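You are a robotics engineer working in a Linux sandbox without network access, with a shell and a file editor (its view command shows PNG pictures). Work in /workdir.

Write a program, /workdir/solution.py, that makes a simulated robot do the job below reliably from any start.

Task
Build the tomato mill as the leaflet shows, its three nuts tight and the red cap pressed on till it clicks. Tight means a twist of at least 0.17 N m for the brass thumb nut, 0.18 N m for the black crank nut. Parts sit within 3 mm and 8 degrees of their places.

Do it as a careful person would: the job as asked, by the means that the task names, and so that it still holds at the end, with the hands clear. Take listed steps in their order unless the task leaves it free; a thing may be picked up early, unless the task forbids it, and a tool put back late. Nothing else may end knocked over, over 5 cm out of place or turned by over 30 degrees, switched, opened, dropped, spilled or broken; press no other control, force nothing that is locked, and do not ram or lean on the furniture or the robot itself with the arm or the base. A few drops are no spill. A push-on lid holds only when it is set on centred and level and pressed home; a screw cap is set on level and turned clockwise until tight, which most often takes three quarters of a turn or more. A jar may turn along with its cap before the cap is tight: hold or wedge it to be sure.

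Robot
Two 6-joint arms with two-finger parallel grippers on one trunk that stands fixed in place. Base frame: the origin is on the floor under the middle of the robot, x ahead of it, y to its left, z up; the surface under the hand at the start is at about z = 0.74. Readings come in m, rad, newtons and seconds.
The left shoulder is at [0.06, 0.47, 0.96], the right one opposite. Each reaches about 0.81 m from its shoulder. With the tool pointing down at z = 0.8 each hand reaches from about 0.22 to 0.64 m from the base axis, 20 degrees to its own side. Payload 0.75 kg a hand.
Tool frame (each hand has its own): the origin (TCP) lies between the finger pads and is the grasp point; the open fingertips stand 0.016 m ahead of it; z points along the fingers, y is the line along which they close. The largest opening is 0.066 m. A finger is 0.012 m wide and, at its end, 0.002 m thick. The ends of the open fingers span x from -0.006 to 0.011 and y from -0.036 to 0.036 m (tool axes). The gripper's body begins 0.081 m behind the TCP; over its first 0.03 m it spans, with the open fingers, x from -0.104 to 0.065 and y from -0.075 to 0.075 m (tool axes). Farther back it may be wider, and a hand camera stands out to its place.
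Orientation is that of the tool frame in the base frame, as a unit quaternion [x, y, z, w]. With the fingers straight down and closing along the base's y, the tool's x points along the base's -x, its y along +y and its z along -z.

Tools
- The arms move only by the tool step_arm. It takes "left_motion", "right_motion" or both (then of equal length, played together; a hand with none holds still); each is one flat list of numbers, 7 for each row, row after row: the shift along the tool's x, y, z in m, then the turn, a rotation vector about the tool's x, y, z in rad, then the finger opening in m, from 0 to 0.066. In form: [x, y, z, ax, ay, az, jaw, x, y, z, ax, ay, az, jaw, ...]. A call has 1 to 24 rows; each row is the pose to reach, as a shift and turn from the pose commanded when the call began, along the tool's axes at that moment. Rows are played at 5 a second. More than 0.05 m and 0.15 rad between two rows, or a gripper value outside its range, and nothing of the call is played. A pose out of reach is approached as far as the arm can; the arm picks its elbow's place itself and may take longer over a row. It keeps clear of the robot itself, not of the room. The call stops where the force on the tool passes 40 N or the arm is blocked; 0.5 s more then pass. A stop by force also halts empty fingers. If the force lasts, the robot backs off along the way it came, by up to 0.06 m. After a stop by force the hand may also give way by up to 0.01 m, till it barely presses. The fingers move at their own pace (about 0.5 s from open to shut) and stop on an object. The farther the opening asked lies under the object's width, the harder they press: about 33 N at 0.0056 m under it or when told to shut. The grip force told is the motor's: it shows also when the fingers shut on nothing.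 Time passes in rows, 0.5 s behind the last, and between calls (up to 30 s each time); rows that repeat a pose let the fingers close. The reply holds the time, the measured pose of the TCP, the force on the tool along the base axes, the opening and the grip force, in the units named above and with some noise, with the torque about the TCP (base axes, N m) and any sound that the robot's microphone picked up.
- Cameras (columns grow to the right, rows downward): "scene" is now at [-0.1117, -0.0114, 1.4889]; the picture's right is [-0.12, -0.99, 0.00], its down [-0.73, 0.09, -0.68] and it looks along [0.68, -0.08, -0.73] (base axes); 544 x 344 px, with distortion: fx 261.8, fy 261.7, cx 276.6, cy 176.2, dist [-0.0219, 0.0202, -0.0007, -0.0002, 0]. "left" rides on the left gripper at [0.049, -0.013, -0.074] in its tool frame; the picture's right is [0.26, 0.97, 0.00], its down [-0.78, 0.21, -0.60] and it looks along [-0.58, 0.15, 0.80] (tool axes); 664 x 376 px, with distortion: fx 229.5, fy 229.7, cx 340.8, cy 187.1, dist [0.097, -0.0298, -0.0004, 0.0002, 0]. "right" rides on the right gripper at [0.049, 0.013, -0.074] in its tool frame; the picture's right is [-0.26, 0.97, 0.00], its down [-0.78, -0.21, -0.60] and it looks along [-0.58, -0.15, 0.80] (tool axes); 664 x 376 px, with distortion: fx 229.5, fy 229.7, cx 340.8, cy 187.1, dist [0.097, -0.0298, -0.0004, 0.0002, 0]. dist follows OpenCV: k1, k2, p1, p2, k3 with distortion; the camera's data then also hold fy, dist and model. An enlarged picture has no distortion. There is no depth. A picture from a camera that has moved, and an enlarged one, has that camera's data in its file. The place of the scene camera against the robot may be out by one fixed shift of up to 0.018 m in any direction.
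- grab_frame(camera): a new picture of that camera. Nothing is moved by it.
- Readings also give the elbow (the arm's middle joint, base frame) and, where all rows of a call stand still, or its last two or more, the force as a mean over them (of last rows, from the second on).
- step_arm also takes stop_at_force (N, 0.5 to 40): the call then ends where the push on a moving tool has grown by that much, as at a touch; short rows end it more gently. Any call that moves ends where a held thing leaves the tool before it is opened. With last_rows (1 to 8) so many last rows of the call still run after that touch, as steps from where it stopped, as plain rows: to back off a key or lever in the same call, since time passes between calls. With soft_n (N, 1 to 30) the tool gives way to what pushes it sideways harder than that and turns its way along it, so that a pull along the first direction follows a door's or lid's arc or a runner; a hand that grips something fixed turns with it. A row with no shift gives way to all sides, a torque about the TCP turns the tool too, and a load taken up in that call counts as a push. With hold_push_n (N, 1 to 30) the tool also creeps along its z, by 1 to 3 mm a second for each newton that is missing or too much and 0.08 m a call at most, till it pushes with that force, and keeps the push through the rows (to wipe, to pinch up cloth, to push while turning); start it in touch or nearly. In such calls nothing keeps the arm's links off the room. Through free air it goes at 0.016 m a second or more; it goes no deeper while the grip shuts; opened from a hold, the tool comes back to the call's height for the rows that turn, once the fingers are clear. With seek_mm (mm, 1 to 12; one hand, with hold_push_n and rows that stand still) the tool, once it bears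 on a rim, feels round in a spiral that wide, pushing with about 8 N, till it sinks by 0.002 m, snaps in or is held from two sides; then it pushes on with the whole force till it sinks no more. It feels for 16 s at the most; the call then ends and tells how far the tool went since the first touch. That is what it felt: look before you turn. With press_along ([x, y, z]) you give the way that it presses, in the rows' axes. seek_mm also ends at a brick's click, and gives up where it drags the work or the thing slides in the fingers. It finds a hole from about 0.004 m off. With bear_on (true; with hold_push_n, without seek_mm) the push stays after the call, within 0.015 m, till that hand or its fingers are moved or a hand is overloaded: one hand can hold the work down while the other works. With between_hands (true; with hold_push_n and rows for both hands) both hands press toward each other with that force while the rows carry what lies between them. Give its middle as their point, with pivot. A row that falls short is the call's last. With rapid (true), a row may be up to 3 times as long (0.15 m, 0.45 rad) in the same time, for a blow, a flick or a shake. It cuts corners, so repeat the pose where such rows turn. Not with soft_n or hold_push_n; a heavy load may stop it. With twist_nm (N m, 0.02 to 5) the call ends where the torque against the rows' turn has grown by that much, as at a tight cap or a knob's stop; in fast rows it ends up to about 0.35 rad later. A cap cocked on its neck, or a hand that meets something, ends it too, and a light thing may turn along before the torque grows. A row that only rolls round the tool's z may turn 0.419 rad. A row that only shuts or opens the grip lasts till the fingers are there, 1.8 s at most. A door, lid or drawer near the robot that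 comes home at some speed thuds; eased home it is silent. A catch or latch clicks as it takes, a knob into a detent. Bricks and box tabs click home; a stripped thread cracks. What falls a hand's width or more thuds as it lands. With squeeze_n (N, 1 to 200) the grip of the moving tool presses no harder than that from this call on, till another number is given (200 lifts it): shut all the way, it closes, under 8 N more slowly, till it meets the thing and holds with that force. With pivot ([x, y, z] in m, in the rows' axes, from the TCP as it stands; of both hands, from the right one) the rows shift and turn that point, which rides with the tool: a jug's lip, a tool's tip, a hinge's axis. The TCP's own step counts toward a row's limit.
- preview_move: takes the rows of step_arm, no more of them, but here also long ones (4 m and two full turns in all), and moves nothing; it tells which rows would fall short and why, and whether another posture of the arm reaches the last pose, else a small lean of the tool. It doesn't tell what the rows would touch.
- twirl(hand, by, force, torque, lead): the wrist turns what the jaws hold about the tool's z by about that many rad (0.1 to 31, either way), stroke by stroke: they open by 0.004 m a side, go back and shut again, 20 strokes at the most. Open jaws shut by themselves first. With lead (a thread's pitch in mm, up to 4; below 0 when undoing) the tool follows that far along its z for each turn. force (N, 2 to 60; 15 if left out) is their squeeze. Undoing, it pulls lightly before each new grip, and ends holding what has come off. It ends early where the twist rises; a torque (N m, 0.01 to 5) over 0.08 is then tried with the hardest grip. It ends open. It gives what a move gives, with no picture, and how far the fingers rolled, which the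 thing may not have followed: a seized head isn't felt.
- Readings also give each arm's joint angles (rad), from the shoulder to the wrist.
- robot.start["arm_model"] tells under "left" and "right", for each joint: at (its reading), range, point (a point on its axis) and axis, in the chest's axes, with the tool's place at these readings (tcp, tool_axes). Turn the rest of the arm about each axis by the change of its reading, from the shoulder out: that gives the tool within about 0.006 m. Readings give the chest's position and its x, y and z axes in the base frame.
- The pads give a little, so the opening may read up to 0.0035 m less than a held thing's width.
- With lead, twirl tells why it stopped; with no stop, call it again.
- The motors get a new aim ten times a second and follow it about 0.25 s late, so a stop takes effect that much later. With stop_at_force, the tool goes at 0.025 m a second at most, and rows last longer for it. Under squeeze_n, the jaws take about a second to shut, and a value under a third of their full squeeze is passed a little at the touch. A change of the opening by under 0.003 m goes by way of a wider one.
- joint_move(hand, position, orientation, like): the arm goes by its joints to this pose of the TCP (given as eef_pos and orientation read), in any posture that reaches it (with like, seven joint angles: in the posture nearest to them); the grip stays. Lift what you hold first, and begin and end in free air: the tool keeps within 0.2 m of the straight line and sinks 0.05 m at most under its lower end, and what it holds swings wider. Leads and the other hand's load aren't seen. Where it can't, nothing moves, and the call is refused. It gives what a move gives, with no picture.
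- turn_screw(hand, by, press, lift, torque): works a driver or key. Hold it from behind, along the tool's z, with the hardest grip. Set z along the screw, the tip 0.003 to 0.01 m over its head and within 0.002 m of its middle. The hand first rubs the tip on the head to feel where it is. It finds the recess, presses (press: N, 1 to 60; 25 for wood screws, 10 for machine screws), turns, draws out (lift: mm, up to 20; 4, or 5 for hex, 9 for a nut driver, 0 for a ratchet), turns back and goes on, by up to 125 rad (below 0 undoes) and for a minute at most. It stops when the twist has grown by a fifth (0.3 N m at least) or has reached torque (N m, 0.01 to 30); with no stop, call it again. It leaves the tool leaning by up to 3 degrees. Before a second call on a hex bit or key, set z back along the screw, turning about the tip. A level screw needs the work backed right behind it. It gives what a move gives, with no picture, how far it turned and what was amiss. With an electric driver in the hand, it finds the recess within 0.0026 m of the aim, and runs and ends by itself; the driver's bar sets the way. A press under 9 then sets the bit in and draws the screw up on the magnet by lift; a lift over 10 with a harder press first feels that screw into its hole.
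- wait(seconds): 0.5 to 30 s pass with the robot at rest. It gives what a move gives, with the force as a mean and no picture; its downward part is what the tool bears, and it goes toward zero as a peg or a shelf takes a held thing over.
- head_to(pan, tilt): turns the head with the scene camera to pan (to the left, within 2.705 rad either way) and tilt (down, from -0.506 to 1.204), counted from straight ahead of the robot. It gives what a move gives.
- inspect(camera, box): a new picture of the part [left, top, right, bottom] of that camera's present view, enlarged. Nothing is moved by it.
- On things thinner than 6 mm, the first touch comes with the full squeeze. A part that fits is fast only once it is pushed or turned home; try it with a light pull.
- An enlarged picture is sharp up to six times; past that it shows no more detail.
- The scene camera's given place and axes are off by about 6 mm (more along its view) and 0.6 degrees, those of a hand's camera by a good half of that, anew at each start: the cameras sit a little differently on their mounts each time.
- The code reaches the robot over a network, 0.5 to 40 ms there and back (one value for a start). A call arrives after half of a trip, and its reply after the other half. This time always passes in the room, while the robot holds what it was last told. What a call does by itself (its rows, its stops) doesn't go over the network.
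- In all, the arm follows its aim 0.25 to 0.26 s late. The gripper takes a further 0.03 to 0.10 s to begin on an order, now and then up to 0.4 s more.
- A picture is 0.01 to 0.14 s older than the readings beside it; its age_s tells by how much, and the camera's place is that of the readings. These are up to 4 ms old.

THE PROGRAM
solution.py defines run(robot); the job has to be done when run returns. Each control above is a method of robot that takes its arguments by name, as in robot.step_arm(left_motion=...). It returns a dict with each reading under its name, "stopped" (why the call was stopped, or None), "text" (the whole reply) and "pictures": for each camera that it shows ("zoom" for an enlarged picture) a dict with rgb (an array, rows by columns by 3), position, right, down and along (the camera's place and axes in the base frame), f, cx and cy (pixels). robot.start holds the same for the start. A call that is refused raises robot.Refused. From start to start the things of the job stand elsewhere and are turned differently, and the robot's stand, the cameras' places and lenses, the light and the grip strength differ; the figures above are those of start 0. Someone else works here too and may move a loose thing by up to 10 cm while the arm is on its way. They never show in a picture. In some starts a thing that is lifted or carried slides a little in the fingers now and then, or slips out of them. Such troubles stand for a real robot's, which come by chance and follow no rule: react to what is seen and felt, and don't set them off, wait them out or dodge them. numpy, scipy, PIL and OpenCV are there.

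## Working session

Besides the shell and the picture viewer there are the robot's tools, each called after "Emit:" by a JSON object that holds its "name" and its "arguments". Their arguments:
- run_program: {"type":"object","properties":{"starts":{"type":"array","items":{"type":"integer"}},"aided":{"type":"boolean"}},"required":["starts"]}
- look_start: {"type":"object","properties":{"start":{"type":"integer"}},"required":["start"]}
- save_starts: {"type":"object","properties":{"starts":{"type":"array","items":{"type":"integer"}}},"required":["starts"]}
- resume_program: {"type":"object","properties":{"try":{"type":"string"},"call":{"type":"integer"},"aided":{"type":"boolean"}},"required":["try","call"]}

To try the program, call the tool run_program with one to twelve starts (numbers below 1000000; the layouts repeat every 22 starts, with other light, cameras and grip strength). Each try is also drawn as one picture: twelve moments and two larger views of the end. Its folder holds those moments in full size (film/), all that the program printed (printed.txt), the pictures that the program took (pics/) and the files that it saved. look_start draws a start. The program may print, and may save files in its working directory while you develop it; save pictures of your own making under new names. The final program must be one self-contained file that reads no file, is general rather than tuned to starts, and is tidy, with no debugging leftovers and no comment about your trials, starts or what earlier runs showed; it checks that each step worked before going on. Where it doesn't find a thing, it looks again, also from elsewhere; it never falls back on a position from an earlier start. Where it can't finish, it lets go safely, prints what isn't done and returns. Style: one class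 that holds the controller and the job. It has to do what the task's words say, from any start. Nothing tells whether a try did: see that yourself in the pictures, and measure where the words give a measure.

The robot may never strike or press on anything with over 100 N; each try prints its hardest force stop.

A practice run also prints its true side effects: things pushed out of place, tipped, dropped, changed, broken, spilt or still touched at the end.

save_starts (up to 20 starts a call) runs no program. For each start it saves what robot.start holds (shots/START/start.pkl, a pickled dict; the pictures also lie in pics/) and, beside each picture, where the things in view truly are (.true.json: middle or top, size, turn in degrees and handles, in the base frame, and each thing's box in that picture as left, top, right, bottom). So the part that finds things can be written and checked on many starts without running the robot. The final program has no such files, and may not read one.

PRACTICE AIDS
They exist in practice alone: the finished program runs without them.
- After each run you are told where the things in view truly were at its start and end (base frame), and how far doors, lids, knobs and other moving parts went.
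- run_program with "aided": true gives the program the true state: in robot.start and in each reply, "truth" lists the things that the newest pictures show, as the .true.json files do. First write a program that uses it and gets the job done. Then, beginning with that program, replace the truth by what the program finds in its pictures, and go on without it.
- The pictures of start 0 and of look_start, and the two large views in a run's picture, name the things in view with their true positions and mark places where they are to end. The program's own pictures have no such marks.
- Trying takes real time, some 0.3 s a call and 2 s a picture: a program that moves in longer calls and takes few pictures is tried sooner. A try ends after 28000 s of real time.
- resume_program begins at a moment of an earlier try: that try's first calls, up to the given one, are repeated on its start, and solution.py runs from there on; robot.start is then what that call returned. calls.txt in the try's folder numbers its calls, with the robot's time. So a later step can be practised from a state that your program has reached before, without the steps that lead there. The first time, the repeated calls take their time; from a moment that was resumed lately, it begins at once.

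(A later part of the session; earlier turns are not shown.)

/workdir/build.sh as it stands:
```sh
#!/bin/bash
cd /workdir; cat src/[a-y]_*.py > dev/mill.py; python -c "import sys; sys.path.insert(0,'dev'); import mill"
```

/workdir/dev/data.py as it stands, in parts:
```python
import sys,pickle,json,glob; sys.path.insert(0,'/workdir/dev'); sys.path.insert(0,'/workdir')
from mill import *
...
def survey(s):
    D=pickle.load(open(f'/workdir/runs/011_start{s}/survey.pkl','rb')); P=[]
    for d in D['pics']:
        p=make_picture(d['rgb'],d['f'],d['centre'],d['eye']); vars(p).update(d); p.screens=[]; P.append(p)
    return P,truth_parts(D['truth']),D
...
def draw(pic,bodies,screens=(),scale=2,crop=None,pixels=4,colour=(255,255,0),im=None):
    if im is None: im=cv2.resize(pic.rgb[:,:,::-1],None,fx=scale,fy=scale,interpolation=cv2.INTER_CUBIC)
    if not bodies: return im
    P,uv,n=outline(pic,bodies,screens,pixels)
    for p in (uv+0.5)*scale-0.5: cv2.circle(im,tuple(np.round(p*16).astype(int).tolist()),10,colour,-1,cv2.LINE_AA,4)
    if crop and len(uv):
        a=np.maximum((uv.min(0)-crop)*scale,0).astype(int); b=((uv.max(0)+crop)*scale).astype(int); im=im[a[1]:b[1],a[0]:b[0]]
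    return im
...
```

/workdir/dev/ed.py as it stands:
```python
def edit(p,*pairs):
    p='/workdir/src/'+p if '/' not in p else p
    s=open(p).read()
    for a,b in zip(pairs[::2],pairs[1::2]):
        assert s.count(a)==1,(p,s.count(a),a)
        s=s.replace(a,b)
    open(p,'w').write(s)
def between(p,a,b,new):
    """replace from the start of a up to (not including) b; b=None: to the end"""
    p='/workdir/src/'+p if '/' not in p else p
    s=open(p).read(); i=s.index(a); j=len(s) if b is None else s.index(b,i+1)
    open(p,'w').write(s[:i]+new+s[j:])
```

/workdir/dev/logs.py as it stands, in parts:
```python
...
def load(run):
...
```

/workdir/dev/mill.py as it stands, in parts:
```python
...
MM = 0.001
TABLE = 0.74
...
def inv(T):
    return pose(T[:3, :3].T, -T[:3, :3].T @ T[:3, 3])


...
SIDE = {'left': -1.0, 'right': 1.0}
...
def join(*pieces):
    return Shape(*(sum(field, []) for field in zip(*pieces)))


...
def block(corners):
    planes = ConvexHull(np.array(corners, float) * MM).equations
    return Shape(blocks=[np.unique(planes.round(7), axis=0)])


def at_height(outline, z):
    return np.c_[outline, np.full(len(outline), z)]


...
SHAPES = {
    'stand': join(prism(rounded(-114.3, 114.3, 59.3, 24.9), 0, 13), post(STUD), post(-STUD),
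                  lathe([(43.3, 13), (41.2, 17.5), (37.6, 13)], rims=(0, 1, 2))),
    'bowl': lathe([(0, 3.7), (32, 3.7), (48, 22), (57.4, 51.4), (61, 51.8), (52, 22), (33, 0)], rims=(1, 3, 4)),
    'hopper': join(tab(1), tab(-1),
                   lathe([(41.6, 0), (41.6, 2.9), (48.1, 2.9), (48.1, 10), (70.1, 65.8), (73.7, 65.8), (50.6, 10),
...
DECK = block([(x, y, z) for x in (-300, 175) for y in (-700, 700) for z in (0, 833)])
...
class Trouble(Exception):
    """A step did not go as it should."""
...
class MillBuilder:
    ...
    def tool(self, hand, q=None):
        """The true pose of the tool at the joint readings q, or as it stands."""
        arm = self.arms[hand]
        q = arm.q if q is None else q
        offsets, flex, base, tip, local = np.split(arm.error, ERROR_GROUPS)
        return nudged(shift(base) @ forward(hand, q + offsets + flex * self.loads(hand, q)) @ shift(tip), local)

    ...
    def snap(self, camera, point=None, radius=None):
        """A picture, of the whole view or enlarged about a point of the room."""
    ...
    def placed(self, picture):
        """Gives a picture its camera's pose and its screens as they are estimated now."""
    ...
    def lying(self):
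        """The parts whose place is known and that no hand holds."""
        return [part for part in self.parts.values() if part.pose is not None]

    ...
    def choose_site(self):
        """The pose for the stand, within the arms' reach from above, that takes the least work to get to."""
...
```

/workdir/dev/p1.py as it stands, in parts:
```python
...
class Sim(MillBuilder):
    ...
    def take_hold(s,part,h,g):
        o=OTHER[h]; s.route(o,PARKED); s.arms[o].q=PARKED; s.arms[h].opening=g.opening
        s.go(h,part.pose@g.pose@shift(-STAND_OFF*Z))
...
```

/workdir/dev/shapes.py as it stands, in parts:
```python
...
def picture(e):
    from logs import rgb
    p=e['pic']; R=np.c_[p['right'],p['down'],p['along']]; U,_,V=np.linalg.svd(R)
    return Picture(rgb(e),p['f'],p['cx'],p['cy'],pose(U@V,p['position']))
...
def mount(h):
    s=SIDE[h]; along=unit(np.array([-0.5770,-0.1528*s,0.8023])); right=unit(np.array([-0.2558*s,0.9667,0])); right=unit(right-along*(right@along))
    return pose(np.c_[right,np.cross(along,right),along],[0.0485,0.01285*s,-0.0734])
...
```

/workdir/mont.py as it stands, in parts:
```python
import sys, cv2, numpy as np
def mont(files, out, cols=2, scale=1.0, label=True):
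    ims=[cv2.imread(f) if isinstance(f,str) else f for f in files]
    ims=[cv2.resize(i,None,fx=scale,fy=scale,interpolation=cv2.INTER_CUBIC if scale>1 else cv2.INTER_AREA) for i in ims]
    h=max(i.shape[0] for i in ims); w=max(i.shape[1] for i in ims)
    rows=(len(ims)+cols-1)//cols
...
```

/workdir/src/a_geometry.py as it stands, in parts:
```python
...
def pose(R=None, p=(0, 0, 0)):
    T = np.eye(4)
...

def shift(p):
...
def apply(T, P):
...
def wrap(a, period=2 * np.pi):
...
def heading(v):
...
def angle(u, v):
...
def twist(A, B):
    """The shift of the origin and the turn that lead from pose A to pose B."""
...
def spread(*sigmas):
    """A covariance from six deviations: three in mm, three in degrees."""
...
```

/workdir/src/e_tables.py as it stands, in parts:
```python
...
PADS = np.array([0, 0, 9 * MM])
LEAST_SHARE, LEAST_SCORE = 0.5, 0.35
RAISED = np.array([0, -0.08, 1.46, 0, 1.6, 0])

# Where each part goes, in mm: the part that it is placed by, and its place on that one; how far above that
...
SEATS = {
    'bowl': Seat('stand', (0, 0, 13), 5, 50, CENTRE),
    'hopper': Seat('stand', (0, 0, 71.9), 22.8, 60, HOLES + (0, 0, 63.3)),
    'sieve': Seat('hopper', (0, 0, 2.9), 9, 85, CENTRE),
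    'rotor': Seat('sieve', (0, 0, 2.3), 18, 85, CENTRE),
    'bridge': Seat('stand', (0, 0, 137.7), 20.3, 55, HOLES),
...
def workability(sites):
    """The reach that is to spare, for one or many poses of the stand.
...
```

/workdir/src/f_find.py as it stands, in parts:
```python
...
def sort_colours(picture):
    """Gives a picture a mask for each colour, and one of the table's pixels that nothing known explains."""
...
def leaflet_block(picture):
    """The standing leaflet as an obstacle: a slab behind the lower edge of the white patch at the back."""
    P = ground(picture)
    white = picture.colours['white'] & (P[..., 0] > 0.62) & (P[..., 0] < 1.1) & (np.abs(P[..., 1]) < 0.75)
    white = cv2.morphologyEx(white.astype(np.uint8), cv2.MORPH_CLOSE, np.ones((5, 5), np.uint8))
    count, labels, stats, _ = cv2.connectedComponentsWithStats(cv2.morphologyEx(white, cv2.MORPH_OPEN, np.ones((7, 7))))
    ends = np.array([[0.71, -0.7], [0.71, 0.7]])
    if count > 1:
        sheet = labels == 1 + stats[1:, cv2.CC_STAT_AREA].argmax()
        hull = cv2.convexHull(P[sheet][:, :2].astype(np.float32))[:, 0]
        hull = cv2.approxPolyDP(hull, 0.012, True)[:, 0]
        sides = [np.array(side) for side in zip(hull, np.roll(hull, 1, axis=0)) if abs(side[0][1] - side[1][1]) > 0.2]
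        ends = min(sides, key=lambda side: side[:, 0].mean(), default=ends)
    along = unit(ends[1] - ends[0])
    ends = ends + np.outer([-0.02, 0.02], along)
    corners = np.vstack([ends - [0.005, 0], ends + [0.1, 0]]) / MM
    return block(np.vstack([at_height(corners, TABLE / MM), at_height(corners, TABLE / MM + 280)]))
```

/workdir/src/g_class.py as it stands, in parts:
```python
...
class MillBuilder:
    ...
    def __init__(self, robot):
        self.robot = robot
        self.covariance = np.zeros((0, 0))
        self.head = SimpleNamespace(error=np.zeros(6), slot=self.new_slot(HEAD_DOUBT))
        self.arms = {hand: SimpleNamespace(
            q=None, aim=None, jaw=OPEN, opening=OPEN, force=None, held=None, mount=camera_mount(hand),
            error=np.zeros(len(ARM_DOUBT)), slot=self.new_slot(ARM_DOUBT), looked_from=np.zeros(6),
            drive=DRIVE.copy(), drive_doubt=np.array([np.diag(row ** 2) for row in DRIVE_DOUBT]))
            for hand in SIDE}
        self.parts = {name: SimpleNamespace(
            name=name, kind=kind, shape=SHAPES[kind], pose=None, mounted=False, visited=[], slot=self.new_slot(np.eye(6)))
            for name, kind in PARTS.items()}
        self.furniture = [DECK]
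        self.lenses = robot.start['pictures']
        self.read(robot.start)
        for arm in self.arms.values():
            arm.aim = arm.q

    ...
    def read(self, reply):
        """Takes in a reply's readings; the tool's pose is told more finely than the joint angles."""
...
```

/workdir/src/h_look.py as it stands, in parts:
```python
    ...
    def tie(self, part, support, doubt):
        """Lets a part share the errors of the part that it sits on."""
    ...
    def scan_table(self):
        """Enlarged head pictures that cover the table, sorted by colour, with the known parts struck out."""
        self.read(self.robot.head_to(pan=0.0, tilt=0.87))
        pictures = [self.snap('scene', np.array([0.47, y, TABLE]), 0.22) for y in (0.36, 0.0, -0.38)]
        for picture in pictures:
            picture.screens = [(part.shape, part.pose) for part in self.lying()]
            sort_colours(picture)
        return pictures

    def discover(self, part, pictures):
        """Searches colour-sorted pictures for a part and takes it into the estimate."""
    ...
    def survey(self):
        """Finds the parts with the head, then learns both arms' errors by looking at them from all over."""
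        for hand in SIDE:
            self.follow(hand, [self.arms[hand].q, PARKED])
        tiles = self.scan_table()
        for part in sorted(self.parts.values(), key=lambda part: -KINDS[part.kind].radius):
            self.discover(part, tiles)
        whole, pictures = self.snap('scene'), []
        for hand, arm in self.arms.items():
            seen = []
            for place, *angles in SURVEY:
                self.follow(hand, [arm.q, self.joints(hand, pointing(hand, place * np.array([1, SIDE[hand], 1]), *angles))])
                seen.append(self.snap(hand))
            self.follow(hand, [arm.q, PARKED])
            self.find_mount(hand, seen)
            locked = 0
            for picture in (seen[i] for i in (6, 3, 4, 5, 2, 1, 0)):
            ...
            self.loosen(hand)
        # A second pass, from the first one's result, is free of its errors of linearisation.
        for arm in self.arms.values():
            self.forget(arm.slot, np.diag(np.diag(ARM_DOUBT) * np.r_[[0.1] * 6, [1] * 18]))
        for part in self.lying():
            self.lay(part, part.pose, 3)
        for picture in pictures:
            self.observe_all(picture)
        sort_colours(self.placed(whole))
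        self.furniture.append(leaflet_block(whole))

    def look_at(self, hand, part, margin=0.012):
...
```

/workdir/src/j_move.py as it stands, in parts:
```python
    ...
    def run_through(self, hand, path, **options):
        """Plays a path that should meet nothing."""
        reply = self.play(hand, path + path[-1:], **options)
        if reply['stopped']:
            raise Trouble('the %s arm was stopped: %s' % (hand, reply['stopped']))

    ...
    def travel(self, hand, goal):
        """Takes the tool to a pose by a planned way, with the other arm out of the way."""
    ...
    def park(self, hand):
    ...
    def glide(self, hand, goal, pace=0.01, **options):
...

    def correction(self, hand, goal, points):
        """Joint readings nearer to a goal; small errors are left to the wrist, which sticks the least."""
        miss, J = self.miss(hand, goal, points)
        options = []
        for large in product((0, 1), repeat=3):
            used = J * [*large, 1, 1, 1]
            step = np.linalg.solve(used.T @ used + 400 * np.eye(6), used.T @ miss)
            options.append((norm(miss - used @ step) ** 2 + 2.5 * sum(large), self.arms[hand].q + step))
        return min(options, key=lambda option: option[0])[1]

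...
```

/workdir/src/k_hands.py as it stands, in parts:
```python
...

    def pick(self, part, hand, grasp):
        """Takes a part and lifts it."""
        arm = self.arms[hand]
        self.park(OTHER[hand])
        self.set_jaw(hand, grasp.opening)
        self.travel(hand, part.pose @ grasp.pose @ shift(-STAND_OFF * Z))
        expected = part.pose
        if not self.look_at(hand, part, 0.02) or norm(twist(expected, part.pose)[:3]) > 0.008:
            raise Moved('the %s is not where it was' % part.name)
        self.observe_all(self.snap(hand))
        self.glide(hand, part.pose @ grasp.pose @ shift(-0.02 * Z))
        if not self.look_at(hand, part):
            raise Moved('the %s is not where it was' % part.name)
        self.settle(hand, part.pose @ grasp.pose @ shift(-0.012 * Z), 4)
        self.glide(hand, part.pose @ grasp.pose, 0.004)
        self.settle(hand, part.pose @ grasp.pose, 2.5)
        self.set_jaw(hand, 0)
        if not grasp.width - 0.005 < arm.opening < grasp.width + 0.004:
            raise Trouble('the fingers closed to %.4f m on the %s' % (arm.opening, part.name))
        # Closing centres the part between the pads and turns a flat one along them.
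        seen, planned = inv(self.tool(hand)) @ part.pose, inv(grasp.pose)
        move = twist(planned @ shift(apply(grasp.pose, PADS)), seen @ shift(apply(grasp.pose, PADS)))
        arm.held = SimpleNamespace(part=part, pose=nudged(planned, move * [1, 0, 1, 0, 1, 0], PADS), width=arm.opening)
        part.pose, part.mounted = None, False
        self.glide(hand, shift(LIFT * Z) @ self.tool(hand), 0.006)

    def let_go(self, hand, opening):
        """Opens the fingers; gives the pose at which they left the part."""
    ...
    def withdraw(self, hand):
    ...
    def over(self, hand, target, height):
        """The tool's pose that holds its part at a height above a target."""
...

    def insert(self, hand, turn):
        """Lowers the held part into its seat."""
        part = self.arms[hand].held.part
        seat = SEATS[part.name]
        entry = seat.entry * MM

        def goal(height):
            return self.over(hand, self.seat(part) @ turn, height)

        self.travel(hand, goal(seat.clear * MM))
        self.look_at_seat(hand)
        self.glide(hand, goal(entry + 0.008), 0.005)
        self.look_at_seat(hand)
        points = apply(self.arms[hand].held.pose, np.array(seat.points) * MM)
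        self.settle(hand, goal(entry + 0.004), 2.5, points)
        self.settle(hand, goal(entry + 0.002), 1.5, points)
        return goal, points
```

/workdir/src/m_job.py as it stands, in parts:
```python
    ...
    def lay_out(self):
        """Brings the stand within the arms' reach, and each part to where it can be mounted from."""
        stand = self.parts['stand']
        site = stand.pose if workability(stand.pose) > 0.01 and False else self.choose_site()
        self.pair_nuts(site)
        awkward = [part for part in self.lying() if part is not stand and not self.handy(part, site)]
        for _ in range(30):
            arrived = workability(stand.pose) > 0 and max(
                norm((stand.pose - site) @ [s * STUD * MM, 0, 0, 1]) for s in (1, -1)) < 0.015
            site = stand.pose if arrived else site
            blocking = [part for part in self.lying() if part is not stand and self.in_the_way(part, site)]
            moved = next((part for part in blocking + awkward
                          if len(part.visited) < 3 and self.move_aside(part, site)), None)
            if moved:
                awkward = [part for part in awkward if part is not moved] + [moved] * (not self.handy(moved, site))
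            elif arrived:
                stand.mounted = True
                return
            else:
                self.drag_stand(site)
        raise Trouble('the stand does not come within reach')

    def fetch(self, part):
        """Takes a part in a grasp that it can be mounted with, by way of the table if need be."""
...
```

View /workdir/v/a.png

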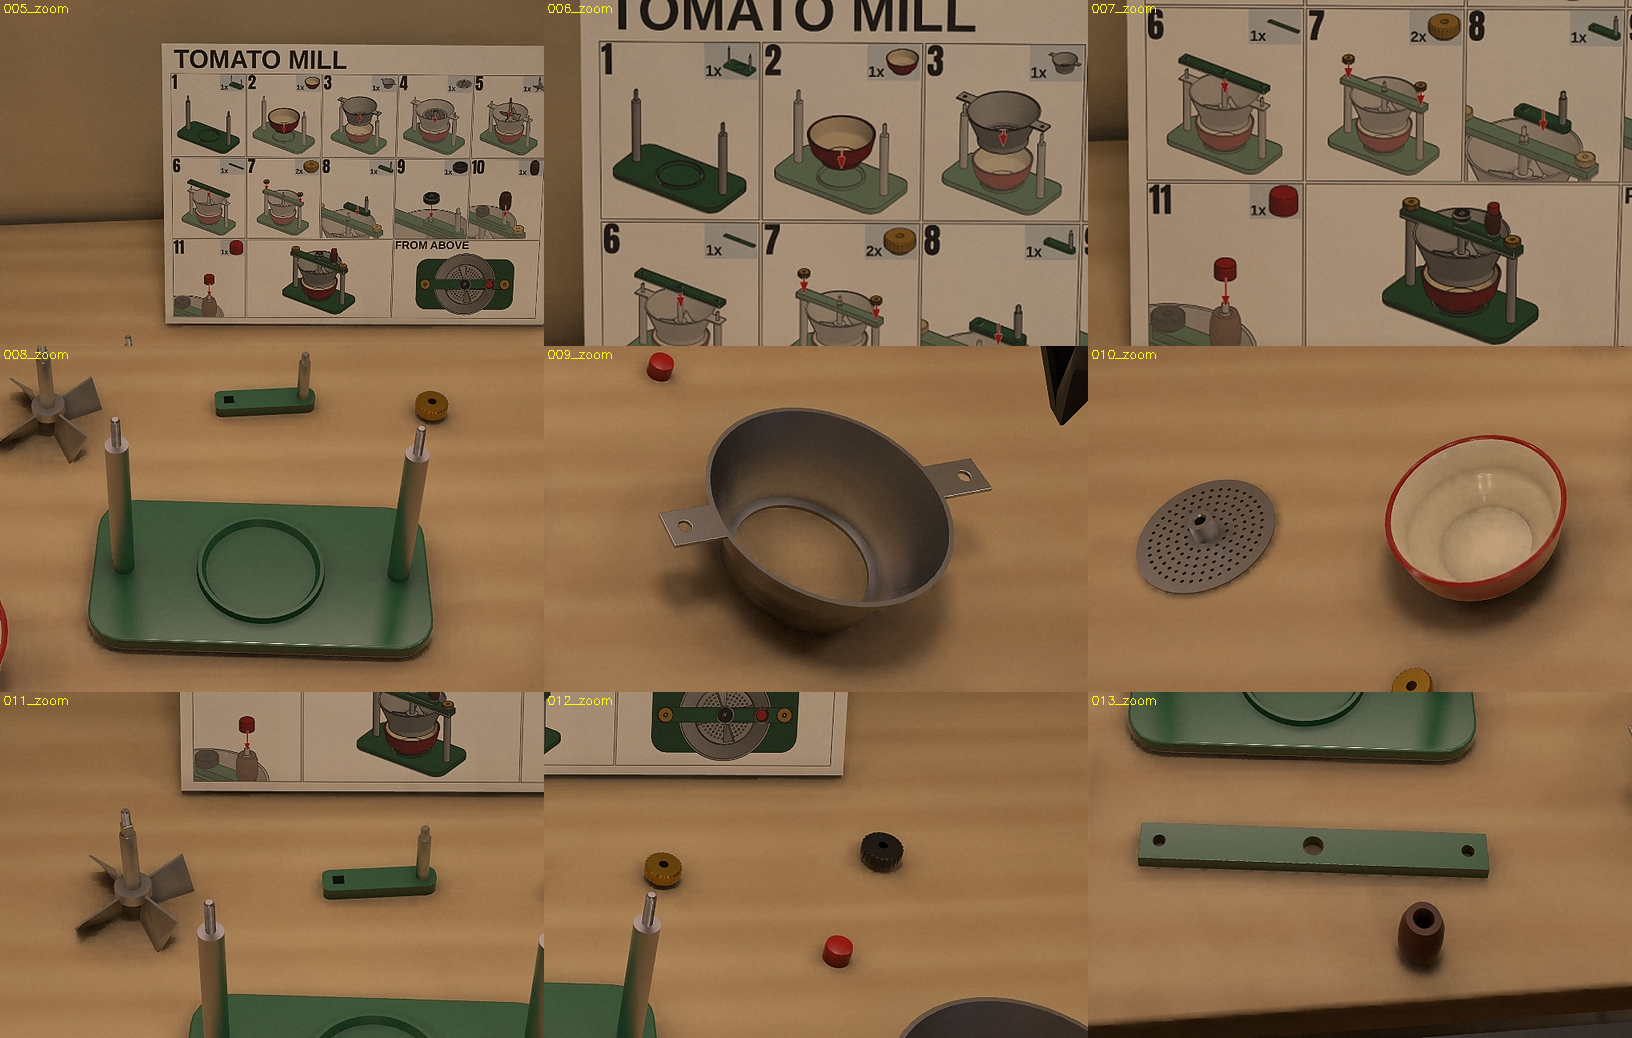

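```bash
cd /workdir; cat > /tmp/e.py <<'EOF'
import sys; sys.path.insert(0,'/workdir/dev')
from ed import *
edit('k_hands.py',
'''    def pick(self, part, hand, grasp):
        """Takes a part and lifts it."""
''','''    def take_hold(self, part, hand, grasp):
        """Closes a hand on a part, looking at it on the way."""
''',
'''        # Closing centres''','''
    def pick(self, part, hand, grasp):
        """Takes a part and lifts it."""
        arm = self.arms[hand]
        self.take_hold(part, hand, grasp)
        # Closing centres''')
between('k_hands.py','    def insert(self',None,'''    def sink(self, hand, goal, points, depth, force):
        """Lowers the held part in small steps to a height, or till it bears with a force; gives its height."""
        target, push = goal(0) @ self.arms[hand].held.pose, 0.0
        height = self.height(hand, target)
        while height > depth and push <= force:
            aim = goal(height - 1.5 * MM)
            self.play(hand, [self.correction(hand, aim, points, 0)] * 2, push=-push * Z, learn=False)
            before, height = height, self.height(hand, target)
            push = push + 0.5 if before - height < 0.5 * MM else 0.0
        return height

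    def insert(self, hand, turn):
        """Lowers the held part into its seat."""
        part = self.arms[hand].held.part
        seat = SEATS[part.name]
        entry = seat.entry * MM

        def goal(height):
            return self.over(hand, self.seat(part) @ turn, height)

        self.travel(hand, goal(seat.clear * MM))
        self.look_at_seat(hand)
        for attempt in range(4):
            self.glide(hand, goal(entry + 0.008), 0.005)
            self.look_at_seat(hand)
            points = apply(self.arms[hand].held.pose, np.array(seat.points) * MM)
            self.settle(hand, goal(entry + 0.004), 2.5, points)
            self.settle(hand, goal(entry + 0.002), 1.5, points)
            height = self.sink(hand, goal, points, -0.003, 2.0)
            if height < 0.003 or part.kind in ('brass', 'black', 'cap'):
                return
        raise Trouble('the %s does not go into its place' % part.name)

    def leave(self, hand, turn, opening):
        """Lets go of a part in its seat and looks whether it sits there."""
        part = self.arms[hand].held.part
        self.let_go(hand, opening)
        part.pose = self.seat(part) @ turn
        self.tie(part, self.parts[SEATS[part.name].support], spread(1, 1, 2, 1, 1, 1))
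        self.withdraw(hand)
        self.look_at(hand, part)
        part.mounted = True

''')
edit('j_move.py','def correction(self, hand, goal, points):','def correction(self, hand, goal, points, thrift=2.5):','+ 2.5 * sum(large)','+ thrift * sum(large)')
edit('m_job.py',"        site = stand.pose if workability(stand.pose) > 0.01 and False else self.choose_site()\n","        site = self.choose_site()\n")
edit('e_tables.py',"LEAST_SHARE, LEAST_SCORE = 0.5, 0.35\n","LEAST_SHARE, LEAST_SCORE = 0.5, 0.35\nSTAND_FRICTION = 11.0\n")
open('/workdir/src/h_look.py','a').write('''    def regain(self, part, hand):
        """Finds a part again: near where it should be, or else anywhere on the table."""
        if self.observe(self.snap(hand), part):
            return
        part.pose = None
        for side in SIDE:
            self.park(side)
        if not self.discover(part, self.scan_table()):
            raise Trouble('the %s is nowhere to be seen' % part.name)

''')
open('/workdir/src/m_job.py','a').write('''    def mount(self, part):
        plan = self.fetch(part)
        self.insert(plan.hand, plan.turn)
        self.leave(plan.hand, plan.turn, plan.grasp.opening)

''')
EOF
python /tmp/e.py; ./build.sh
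cat > dev/wrap.py <<'EOF'
"""Development wrapper: traces, overlays, checkpoints."""
import sys,pickle,time,functools,traceback,os,glob
sys.path.insert(0,'/workdir/dev')
from data import *
class Proxy:
    def __init__(s,robot,n=0): s.r=robot; s.n=n; s.start=robot.start; s.Refused=robot.Refused; s.clock=0; s.last=None; s.truth={}; s.heard=None
    def __getattr__(s,name):
        f=getattr(s.r,name)
        def call(**k):
            s.n+=1; r=f(**k); s.last=r; s.clock=r.get('clock',s.clock)
            if r.get('truth'): s.truth=r['truth']
            if s.heard: s.heard(name,k,r)
            return r
        return call
def fmt(x):
    if isinstance(x,SimpleNamespace): return getattr(x,'name',getattr(x,'camera','ns'))
    if isinstance(x,np.ndarray): return str((x[:3,3]*1000).round(1)) if x.shape==(4,4) else str(x.round(3)) if x.size<8 else 'arr'
    if isinstance(x,Grasp): return 'G(tilt %.2f)'%x.tilt
    if isinstance(x,Transfer): return 'T(%.1f %s %s)'%(x.cost,x.hand,fmt(x.grasp))
    if isinstance(x,float): return '%.4f'%x
    if callable(x) or isinstance(x,(list,tuple)): return '.'
    return str(x)
def mmdeg(x): return np.r_[x[:3]*1000,np.degrees(x[3:])].round(1)
TRACED='survey lay_out move_aside drag_stand fetch mount take_hold pick put_down insert leave regain let_go withdraw sink travel park screw tighten press steady recover rescue check_seated'.split()
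SAVED='survey lay_out move_aside drag_stand fetch mount insert screw'.split()
class Dev(MillBuilder):
    overlays=True; verbose=True
    def setup(s):
        s.out=open('log.txt','a'); s.depth=0; s.quiet=False; s.robot.heard=s.heard; os.makedirs('ov',exist_ok=True)
    def heard(s,name,k,r):
        if r.get('stopped') or r.get('sound') or name in('twirl','turn_screw') or 'hold_push_n' in k:
            s.log('!',name,{a:b for a,b in k.items() if 'motion' not in a},'stopped:',r.get('stopped'),'|',' / '.join(l for l in r['text'].split('\n') if not l.startswith(('left_','right_','chest','head','clock','truth')))[:500])
    def log(s,*a): print('%4d %6.1f'%(s.robot.n,s.robot.clock),'  '*s.depth+' '.join(str(x) for x in a),file=s.out,flush=True)
    def save(s,label,**extra):
        d={k:v for k,v in vars(s).items() if k not in('robot','out','lenses')}
        d['lenses']={c:{k:v for k,v in L.items()} for c,L in s.lenses.items()}
        pickle.dump((d,extra),open('ck_%04d_%s.pkl'%(s.robot.n,label.replace(' ','_')),'wb'))
    def shot(s,picture,label,bodies,before=()):
        if not s.overlays or s.quiet: return
        im=draw(picture,list(before),scale=1.5,colour=(0,0,255),pixels=7) if before else None
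        im=draw(picture,bodies,picture.screens[:1],scale=1.5,im=im,pixels=6)
        cv2.imwrite('ov/%04d_%s.jpg'%(s.robot.n,label.replace(' ','_')),im,[cv2.IMWRITE_JPEG_QUALITY,88])
    def absorb(s,H,prior,found):
        s.found=found; super().absorb(H,prior,found)
    def observe(s,picture,part):
        s.found=None; old=mill.match; got=[]
        def spy(*a,**k): got.append(old(*a,**k)); return got[-1]
        mill.match=spy
        try: r=super().observe(picture,part)
        finally: mill.match=old
        if not s.quiet and r is not None and got: s.log('see',part.name,r,'share %.2f n %d'%got[-1][2:],mmdeg(got[-1].move))
        return r
    def look_at(s,hand,part,*a):
        old=s.snap; pics=[]
        s.snap=lambda *a: pics.append(old(*a)) or pics[-1]
        try: r=super().look_at(hand,part,*a)
        finally: del s.snap
        s.shot(s.placed(pics[-1]),'at_'+part.name,[(part.shape,part.pose)]); return r
    def measure_held(s,hand,picture):
        h=s.arms[hand].held; a=h.pose; old=mill.match; got=[]
        def spy(*a,**k): got.append(old(*a,**k)); return got[-1]
        mill.match=spy
        try: r=super().measure_held(hand,picture)
        finally: mill.match=old
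        s.log('held',h.part.name,r,[round(g.share,2) for g in got],got[-1].count,mmdeg(twist(a@shift(apply(inv(a),PADS)),h.pose@shift(apply(inv(a),PADS)))),'w %.1f'%(s.arms[hand].opening*1000))
        s.lastheld=None; s.placed(picture); s.shot(picture,'held_'+h.part.name,[(h.part.shape,picture.tool@h.pose)]); s._pic=[picture]
        return r
    def look_at_seat(s,hand,*a):
        r=super().look_at_seat(hand,*a); p=s.placed(s._pic[0]); h=s.arms[hand].held; s._pic=None
        s.shot(p,'seat_'+h.part.name,[(h.part.shape,p.tool@h.pose)]+[(o.shape,o.pose) for o in s.lying() if o.mounted]); return r
    def settle(s,hand,goal,slack,points=(PADS,)):
        n=s.robot.n; r=super().settle(hand,goal,slack,points); T=s.tool(hand)
        s.log('settle',s.robot.n-n,mmdeg(np.r_[np.mean(apply(T,points)-apply(goal,points),axis=0),twist(goal,T)[3:]])); return r
    def survey(s):
        s.quiet=True; super().survey(); s.quiet=False
    def state(s,hand):
        a=s.arms[hand]; t=''
        if a.held and a.held.part.name in SEATS and s.parts[SEATS[a.held.part.name].support].mounted:
            T=s.tool(hand)@a.held.pose; G=s.seat(a.held.part); t='off %s tilt %.1f yaw %.1f'%(((T-G)[:3,3]*1000).round(1),np.degrees(angle(T[:3,2],Z)),np.degrees(wrap(heading(T[:3,0])-heading(G[:3,0]),np.pi/2)))
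        return t+' F %s w %.1f'%(a.force.round(1),a.opening*1000)
    def play(s,hand,path,push=np.zeros(3),learn=True,**o):
        r=super().play(hand,path,push,learn,**o)
        if not learn and s.verbose: s.log('.',push.round(1),s.state(hand))
        return r
def traced(name):
    f=getattr(Dev,name,None)
    if f is None: return
    def g(s,*a,**k):
        s.log(name,*[fmt(x) for x in a]); s.depth+=1; t=time.process_time()
        try: r=f(s,*a,**k)
        except Trouble as e:
            if not getattr(e,'told',0): s.log('TROUBLE',type(e).__name__,e); e.told=1
            raise
        finally: s.depth-=1
        if r is not None and not isinstance(r,np.ndarray): s.log('->',fmt(r))
        if name in SAVED: s._pic=None; s.save(name+''.join('_'+x.name for x in a if isinstance(x,SimpleNamespace)),result=r if isinstance(r,Transfer) else None,args=[x for x in a if isinstance(x,(str,np.ndarray))])
        return r
    setattr(Dev,name,g)
for n in TRACED: traced(n)
def begin(robot,ck=None):
    if ck:
        f=glob.glob('/workdir/runs/'+ck+'*')[-1]; d,extra=pickle.load(open(f,'rb')); m=Dev.__new__(Dev); vars(m).update(d); m.robot=Proxy(robot,int(f.split('ck_')[1][:4])); m.extra=extra
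        for p in m.parts.values(): p.shape=SHAPES[p.kind]
    else: m=Dev(Proxy(robot))
    m.setup(); return m
EOF
cat > solution.py <<'EOF'
import sys; sys.path.insert(0,'/workdir/dev')
from wrap import *
def run(robot):
    m=begin(robot)
    try:
        m.survey(); m.lay_out()
        for name in ['bowl','hopper','sieve','rotor','bridge']: m.mount(m.parts[name])
    except Exception: print(traceback.format_exc()[-700:])
EOF
python -c "
import sys; sys.path.insert(0,'dev'); import wrap"
```

```text
(no output)
```

Emit:
{"name": "run_program", "arguments": {"starts": [18]}}

```text
start 18: the program ran to its end; ended at 7 s after 3 calls; force stops 0; side effects: none; picture: runs/015_start18/film.png
truly, at the start (base frame, m): tomato mill stand middle [0.398, 0.05, 0.819], turned -90.0 degrees; sauce bowl middle [0.282, 0.274, 0.766], turned -172.0 degrees; mill hopper middle [0.328, -0.292, 0.773], turned 112.0 degrees; sieve disc middle [0.301, 0.473, 0.75], turned -121.0 degrees; mill rotor middle [0.463, 0.291, 0.786], turned -88.0 degrees; mill bridge middle [0.26, 0.035, 0.745], turned -100.0 degrees; mill crank middle [0.572, -0.313, 0.767], turned -70.0 degrees; wooden grip middle [0.499, 0.045, 0.758], turned 159.0 degrees; brass thumb nut middle [0.549, 0.252, 0.746], turned 0.0 degrees; brass thumb nut middle [0.492, -0.337, 0.746], turned -158.0 degrees; black crank nut middle [0.532, -0.034, 0.747], turned -3.0 degrees; red grip cap middle [0.513, -0.149, 0.747], turned 146.0 degrees; tomato mill leaflet middle [0.713, -0.067, 0.873], turned -92.0 degrees
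truly, at the end (base frame, m): tomato mill stand middle [0.398, 0.05, 0.819], turned -90.0 degrees; sauce bowl middle [0.282, 0.274, 0.766], turned -172.0 degrees; mill hopper middle [0.328, -0.292, 0.773], turned 112.0 degrees; sieve disc middle [0.301, 0.473, 0.75], turned -121.0 degrees; mill rotor middle [0.463, 0.291, 0.786], turned -88.0 degrees; mill bridge middle [0.26, 0.035, 0.745], turned -100.0 degrees; mill crank middle [0.572, -0.313, 0.767], turned -70.0 degrees; wooden grip middle [0.499, 0.045, 0.758], turned 159.0 degrees; brass thumb nut middle [0.549, 0.252, 0.746], turned 0.0 degrees; brass thumb nut middle [0.492, -0.337, 0.746], turned -158.0 degrees; black crank nut middle [0.532, -0.034, 0.747], turned -3.0 degrees; red grip cap middle [0.513, -0.149, 0.747], turned 146.0 degrees
le "/workdir/dev/wrap.py", line 75, in survey
    s.quiet=True; super().survey(); s.quiet=False
                  ~~~~~~~~~~~~~~^^
  File "/workdir/dev/mill.py", line 1087, in survey
    tiles = self.scan_table()
  File "/workdir/dev/mill.py", line 1064, in scan_table
    pictures = [self.snap('scene', np.array([0.47, y, TABLE]), 0.22) for y in (0.36, 0.0, -0.38)]
                ~~~~~~~~~^^^^^^^^^^^^^^^^^^^^^^^^^^^^^^^^^^^^^^^^^^^
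  File "/workdir/dev/mill.py", line 914, in snap
    seen = apply(inv(self.head.pose if camera == 'scene' else self.tool(camera) @ self.arms[camera].mount),
                     ^^^^^^^^^^^^^^
AttributeError: 'types.SimpleNamespace' object has no attribute 'pose'
```

```bash
cd /workdir; grep -h -A14 leaflet shots/18/pics/*scene*.true.json | tr -d ' \n' | head -c 500; cat > /tmp/e.py <<'EOF'
import sys; sys.path.insert(0,'/workdir/dev')
from ed import *
edit('h_look.py',"""        self.read(self.robot.head_to(pan=0.0, tilt=0.87))
""","""        self.read(self.robot.head_to(pan=0.0, tilt=0.87))
        self.overview = self.snap('scene')
""","""        whole, pictures = self.snap('scene'), []
""","""        pictures = []
""","""        sort_colours(self.placed(whole))
        self.furniture.append(leaflet_block(whole))
""","""        sort_colours(self.placed(self.overview))
        self.furniture.append(leaflet_block(self.overview))
""")
edit('g_class.py',"        self.furniture = [DECK]\n","        self.furniture, self.overview = [DECK], None\n")
edit('f_find.py',"""    return block(np.vstack([at_height(corners, TABLE / MM), at_height(corners, TABLE / MM + 280)]))""",
"""    return block(np.vstack([at_height(corners, TABLE / MM), at_height(corners + [50, 0], TABLE / MM + 280)]))""")
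EOF
python /tmp/e.py; ./build.sh
```

```text
{"time_s":0.0,"things":[{"name":"tomatomillstand","centre":[0.398,0.05,0.819],"size":[0.23,0.12,0.158],"yaw":-90.0,"tilt":0,"foot_top_z":[0.74,0.898],"box":[269,152,330,200]},{"name":"saucebowl","centre":[0.282,0.274,0.766],"size":[0.122,0.119,0.053],"yaw":-172.0,"tilt":0,"foot_top_z":[0.74,0.793],"box":[218,175,251,205]},{"name":"millhopper","centre":[0.328,-0.292,0.773],"size":[0.212,0.148,0.066],"yaw":112.0,"tilt":0,"foot_top_z":[0.74,0.806],"box":[364,189,424,229]},{"name":"sievedisc","centr
```

Emit:
{"name": "run_program", "arguments": {"starts": [18]}}

```text
start 18: the program ran to its end; ended at 193 s after 135 calls; force stops 0; side effects: mill bowl is still touched; picture: runs/016_start18/film.png
truly, at the start (base frame, m): tomato mill stand middle [0.398, 0.05, 0.819], turned -90.0 degrees; sauce bowl middle [0.282, 0.274, 0.766], turned -172.0 degrees; mill hopper middle [0.328, -0.292, 0.773], turned 112.0 degrees; sieve disc middle [0.301, 0.473, 0.75], turned -121.0 degrees; mill rotor middle [0.463, 0.291, 0.786], turned -88.0 degrees; mill bridge middle [0.26, 0.035, 0.745], turned -100.0 degrees; mill crank middle [0.572, -0.313, 0.767], turned -70.0 degrees; wooden grip middle [0.499, 0.045, 0.758], turned 159.0 degrees; brass thumb nut middle [0.549, 0.252, 0.746], turned 0.0 degrees; brass thumb nut middle [0.492, -0.337, 0.746], turned -158.0 degrees; black crank nut middle [0.532, -0.034, 0.747], turned -3.0 degrees; red grip cap middle [0.513, -0.149, 0.747], turned 146.0 degrees; tomato mill leaflet middle [0.713, -0.067, 0.873], turned -92.0 degrees
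truly, at the end (base frame, m): tomato mill stand middle [0.352, -0.004, 0.819], turned -106.0 degrees; sauce bowl middle [0.354, 0.001, 0.835], turned 146.0 degrees; mill hopper middle [0.328, -0.292, 0.773], turned 112.0 degrees; sieve disc middle [0.301, 0.473, 0.75], turned -121.0 degrees; mill rotor middle [0.463, 0.291, 0.786], turned -88.0 degrees; mill bridge middle [0.26, 0.035, 0.745], turned -100.0 degrees; mill crank middle [0.572, -0.313, 0.767], turned -70.0 degrees; wooden grip middle [0.499, 0.045, 0.758], turned 159.0 degrees; brass thumb nut middle [0.549, 0.252, 0.746], turned 0.0 degrees; brass thumb nut middle [0.492, -0.337, 0.746], turned -158.0 degrees; black crank nut middle [0.479, -0.094, 0.747], turned 56.0 degrees; red grip cap middle [0.513, -0.149, 0.747], turned 146.0 degrees; tomato mill leaflet middle [0.713, -0.067, 0.873], turned -92.0 degrees
  self.insert(plan.hand, plan.turn)
    ~~~~~~~~~~~^^^^^^^^^^^^^^^^^^^^^^
  File "/workdir/dev/wrap.py", line 90, in g
    try: r=f(s,*a,**k)
           ~^^^^^^^^^^
  File "/workdir/dev/mill.py", line 1589, in insert
    self.look_at_seat(hand)
    ~~~~~~~~~~~~~~~~~^^^^^^
  File "/workdir/dev/wrap.py", line 69, in look_at_seat
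    r=super().look_at_seat(hand,*a); p=s.placed(s._pic[0]); h=s.arms[hand].held; s._pic=None
  File "/workdir/dev/mill.py", line 1561, in look_at_seat
    close = self.look_at_held(hand)
  File "/workdir/dev/mill.py", line 1529, in look_at_held
    raise Trouble('the %s does not show in the fingers' % held.part.name)
mill.Trouble: the bowl does not show in the fingers
```

```bash
cd /workdir/runs/016_start18; cat log.txt | cut -c1-170; ls ov
```

```text
   0    0.0 survey
  49   74.4 lay_out
  49   74.4   move_aside black nut [351.1 -15.5 739.9]
  49   74.4     pick black nut right G(tilt 0.45)
  49   74.4       take_hold black nut right G(tilt 0.45)
  49   74.4         park left
  50   78.5         travel right [511.8 -54.7 810.2]
  52   82.9         see black nut True share 0.66 n 160 [ 1.8  2.4 -1.4 -0.1  0.3 -0.1]
  53   82.9         see stand True share 1.00 n 55 [-1.3 -0.6 -0.1 -0.1  0.3  0.2]
  53   82.9         see black nut True share 0.89 n 56 [ 0.1 -0.2 -0.1 -0.   0.   0. ]
  53   82.9         see grip True share 0.97 n 37 [-1.1  0.7  1.3  0.1  0.   0. ]
  55   84.9         see black nut True share 0.65 n 215 [ 0.6  0.5 -0.7  0.  -0.1  0. ]
  60   89.7         settle 5 [ 0.3 -0.4  0.6 -0.7 -0.  -0.3]
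  65   95.0         settle 4 [ 0.2 -0.1 -0.1 -0.4  0.  -0.4]
  67   98.0     put_down right [ 479. -100.  740.] 0.0455
  67   98.0       travel right [ 479.  -101.7  800.6]
  69  103.0       held black nut True [0.64, 0.72, 0.73] 195 [ 1.5 -0.2 -2.8 -0.9  0.8  0.4] w 26.9
  71  106.6       . [-0. -0. -1.]  F [-1.2 -1.5  5.7] w 26.9
  71  106.6       let_go right 0.0455
  72  107.5       withdraw right
  74  109.9       see black nut True share 0.65 n 213 [ 0.7  2.  -0.4 -0.5  0.1  0. ]
  74  109.9   -> True
  74  109.9   drag_stand [351.1 -15.5 739.9]
  74  109.9     take_hold stand right G(tilt 0.95)
  74  109.9       park left
  75  110.8       travel right [433.1 -83.8 827.8]
  77  113.2       see stand True share 0.94 n 483 [ 0.2 -0.5  3.9  0.8 -0.2  0.1]
  78  113.2       see stand True share 0.94 n 481 [-0.1 -0.3 -0.9 -0.1  0.  -0. ]
  78  113.2       see bridge True share 0.90 n 140 [ 0.1  0.4 -0.3 -0.1 -0.1 -0. ]
  78  113.2       see bowl True share 1.00 n 27 [-0.2 -0.   0.3  0.2  0.1  0. ]
  78  113.2       see rotor True share 0.85 n 52 [ 0.1 -0.1 -0.8 -0.1  0.  -0.1]
  78  113.2       see first brass nut True share 0.59 n 27 [-0.1  0.  -0.  -0.   0.   0. ]
  78  113.2       see grip True share 0.94 n 51 [-0.8 -0.  -1.2  0.1  0.1 -0. ]
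  80  115.1       see stand True share 0.91 n 506 [-0.1  0.7  1.   0.2 -0.2 -0. ]
  81  116.1       settle 1 [ 0.9  0.5  2.1 -0.  -0.2  0.2]
  86  121.4       settle 4 [ 0.3 -0.1  0.5  0.1 -0.3 -0.4]
  88  126.7     . [-8.4 -7.1 -0. ]  F [10.5 12.3 -2.6] w 14.7
  89  127.6     . [0. 0. 0.]  F [ 1.5  1.1 -0.4] w 14.7
  90  128.5     withdraw right
  91  130.9     regain stand right
  92  130.9       see stand True share 0.66 n 524 [ 9.  -1.7  1.2 -0.4  0.4 -3.1]
  92  130.9   drag_stand [351.1 -15.5 739.9]
  92  130.9     take_hold stand left G(tilt 0.95)
  92  130.9       park right
  94  137.4       travel left [423.1 111.6 827.8]
  96  142.3       see stand True share 0.91 n 659 [-0.1  0.7  1.  -0.2 -0.3 -1.1]
  97  142.3       see stand True share 0.95 n 604 [-0.   0.1 -0.  -0.1 -0.1 -0.2]
  97  142.3       see hopper False share 0.34 n 35 [-0.2  0.   0.2 -0.1  0.  -0. ]
  97  142.3       see bridge True share 0.93 n 167 [ 1.9 -1.8 -0.4  0.  -0.1  0.3]
  97  142.3       see crank True share 0.86 n 37 [ 2.5  1.7 -0.3  0.1  0.   0.4]
  97  142.3       see black nut True share 0.71 n 35 [ 0.9  0.4 -0.2  0.   0.   0. ]
  97  142.3       see second brass nut True share 0.81 n 31 [ 0.1 -0.   0.4 -0.   0.   0. ]
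  97  142.3       see grip True share 0.96 n 54 [ 0.1  0.2 -0.3 -0.  -0.  -0. ]
  97  142.3       see cap True share 0.80 n 15 [ 0.  -0.   0.1 -0.  -0.   0. ]
  99  144.2       see stand True share 0.93 n 692 [-0.2  0.1  0.2  0.  -0.1 -0.3]
 106  150.9       settle 7 [-0.4  0.4 -0.7  0.7  0.1 -0.3]
 111  156.0       settle 4 [ 0.3  0.   0.1  0.2 -0.2  0.2]
 113  158.7     . [-10.9   1.7   0. ]  F [14.6 -6.8  0. ] w 14.7
 114  159.6     . [0. 0. 0.]  F [ 2.1 -4.3 -2.6] w 14.7
 115  160.6     withdraw left
 116  162.9     regain stand left
 117  162.9       see stand True share 0.93 n 550 [ 0.2  0.4  0.  -0.2 -0.1 -0.6]
 117  162.9 mount bowl
 117  162.9   fetch bowl
 117  162.9     pick bowl left G(tilt 0.00)
 117  162.9       take_hold bowl left G(tilt 0.00)
 117  162.9         park right
 118  163.8         travel left [252.5 204.1 843.4]
 121  170.3         see bowl True share 0.93 n 319 [ 0.5 -0.9  0.8  0.  -0.2 -0. ]
 122  170.3         see bridge True share 0.99 n 72 [-0.1 -0.2  0.8 -0.1  0.   0. ]
 122  170.3         see bowl True share 0.89 n 195 [-0.1 -0.1 -0.2  0.1 -0.   0. ]
 122  170.3         see sieve True share 0.88 n 69 [-0.5  0.  -0.2  0.1  0.   0. ]
 124  172.1         see bowl True share 0.87 n 295 [ 0.3  0.2  0.1  0.1 -0.2  0. ]
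 127  175.0         settle 3 [ 0.8 -0.3  2.3  0.4 -0.1  0. ]
 129  177.5         settle 1 [-0.3  0.5 -0.2 -0.1  0.3 -0.2]
 131  180.5   -> T(0.2 left G(tilt 0.00))
 131  180.5   insert left [0. 0. 0.]
 131  180.5     travel left [297.6 -23.6 853.7]
 135  193.2     held bowl False [0.41, 0.42, 0.44] 235 [0. 0. 0. 0. 0. 0.] w 4.9
 135  193.2     TROUBLE Trouble the bowl does not show in the fingers
0052_at_black_nut.jpg
0055_at_black_nut.jpg
0069_held_black_nut.jpg
0074_at_black_nut.jpg
0077_at_stand.jpg
0080_at_stand.jpg
0096_at_stand.jpg
0099_at_stand.jpg
0121_at_bowl.jpg
0124_at_bowl.jpg
0135_held_bowl.jpg
```

View /workdir/runs/016_start18/film.png

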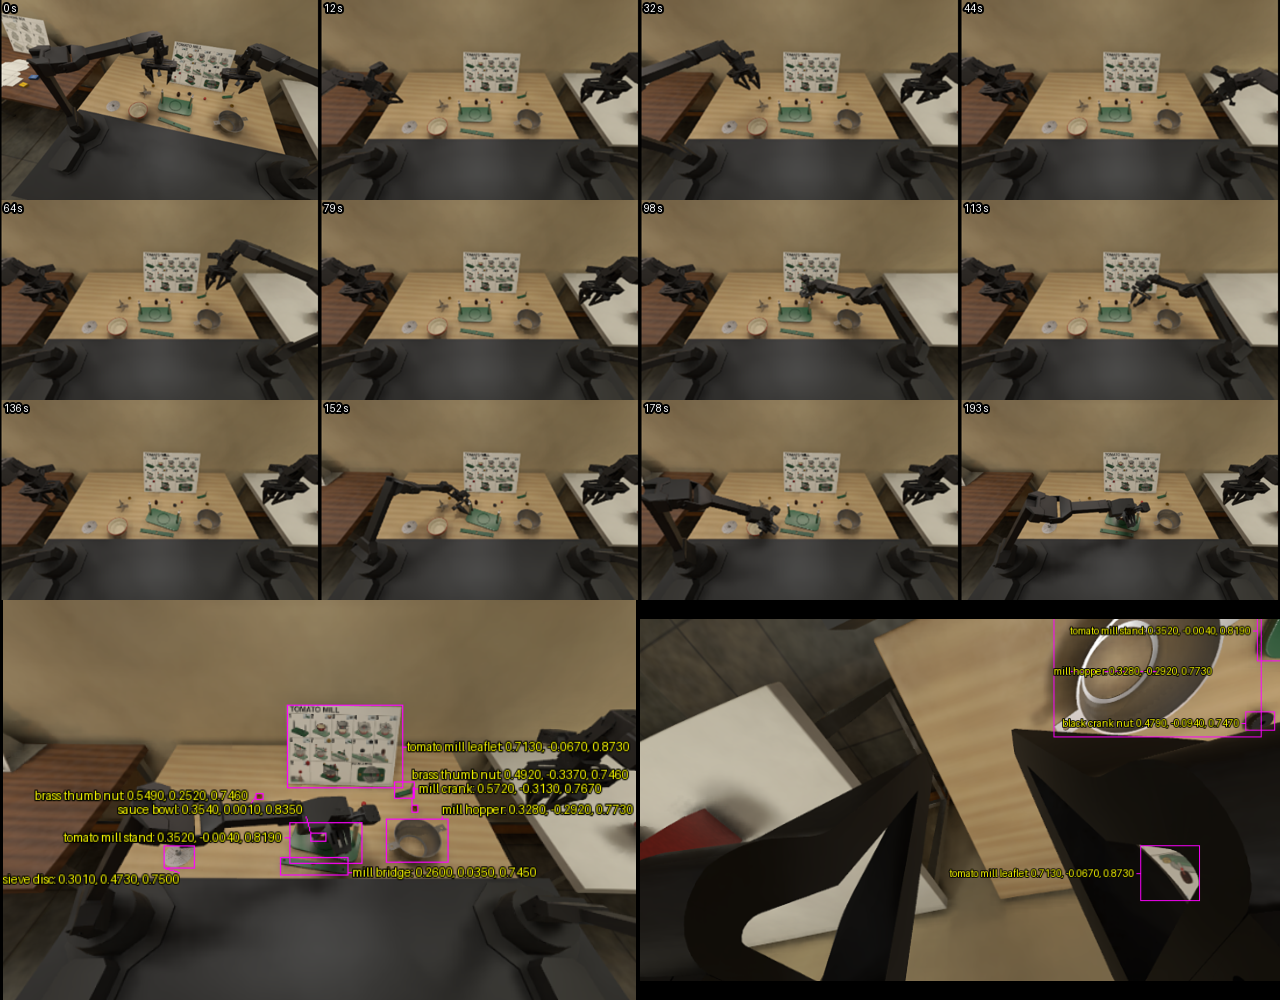

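```bash
cd /workdir; python mont.py v/a.png 2 0.8 runs/016_start18/ov/{0055*,0069*,0124*,0135*}
```

```text
(no output)
```

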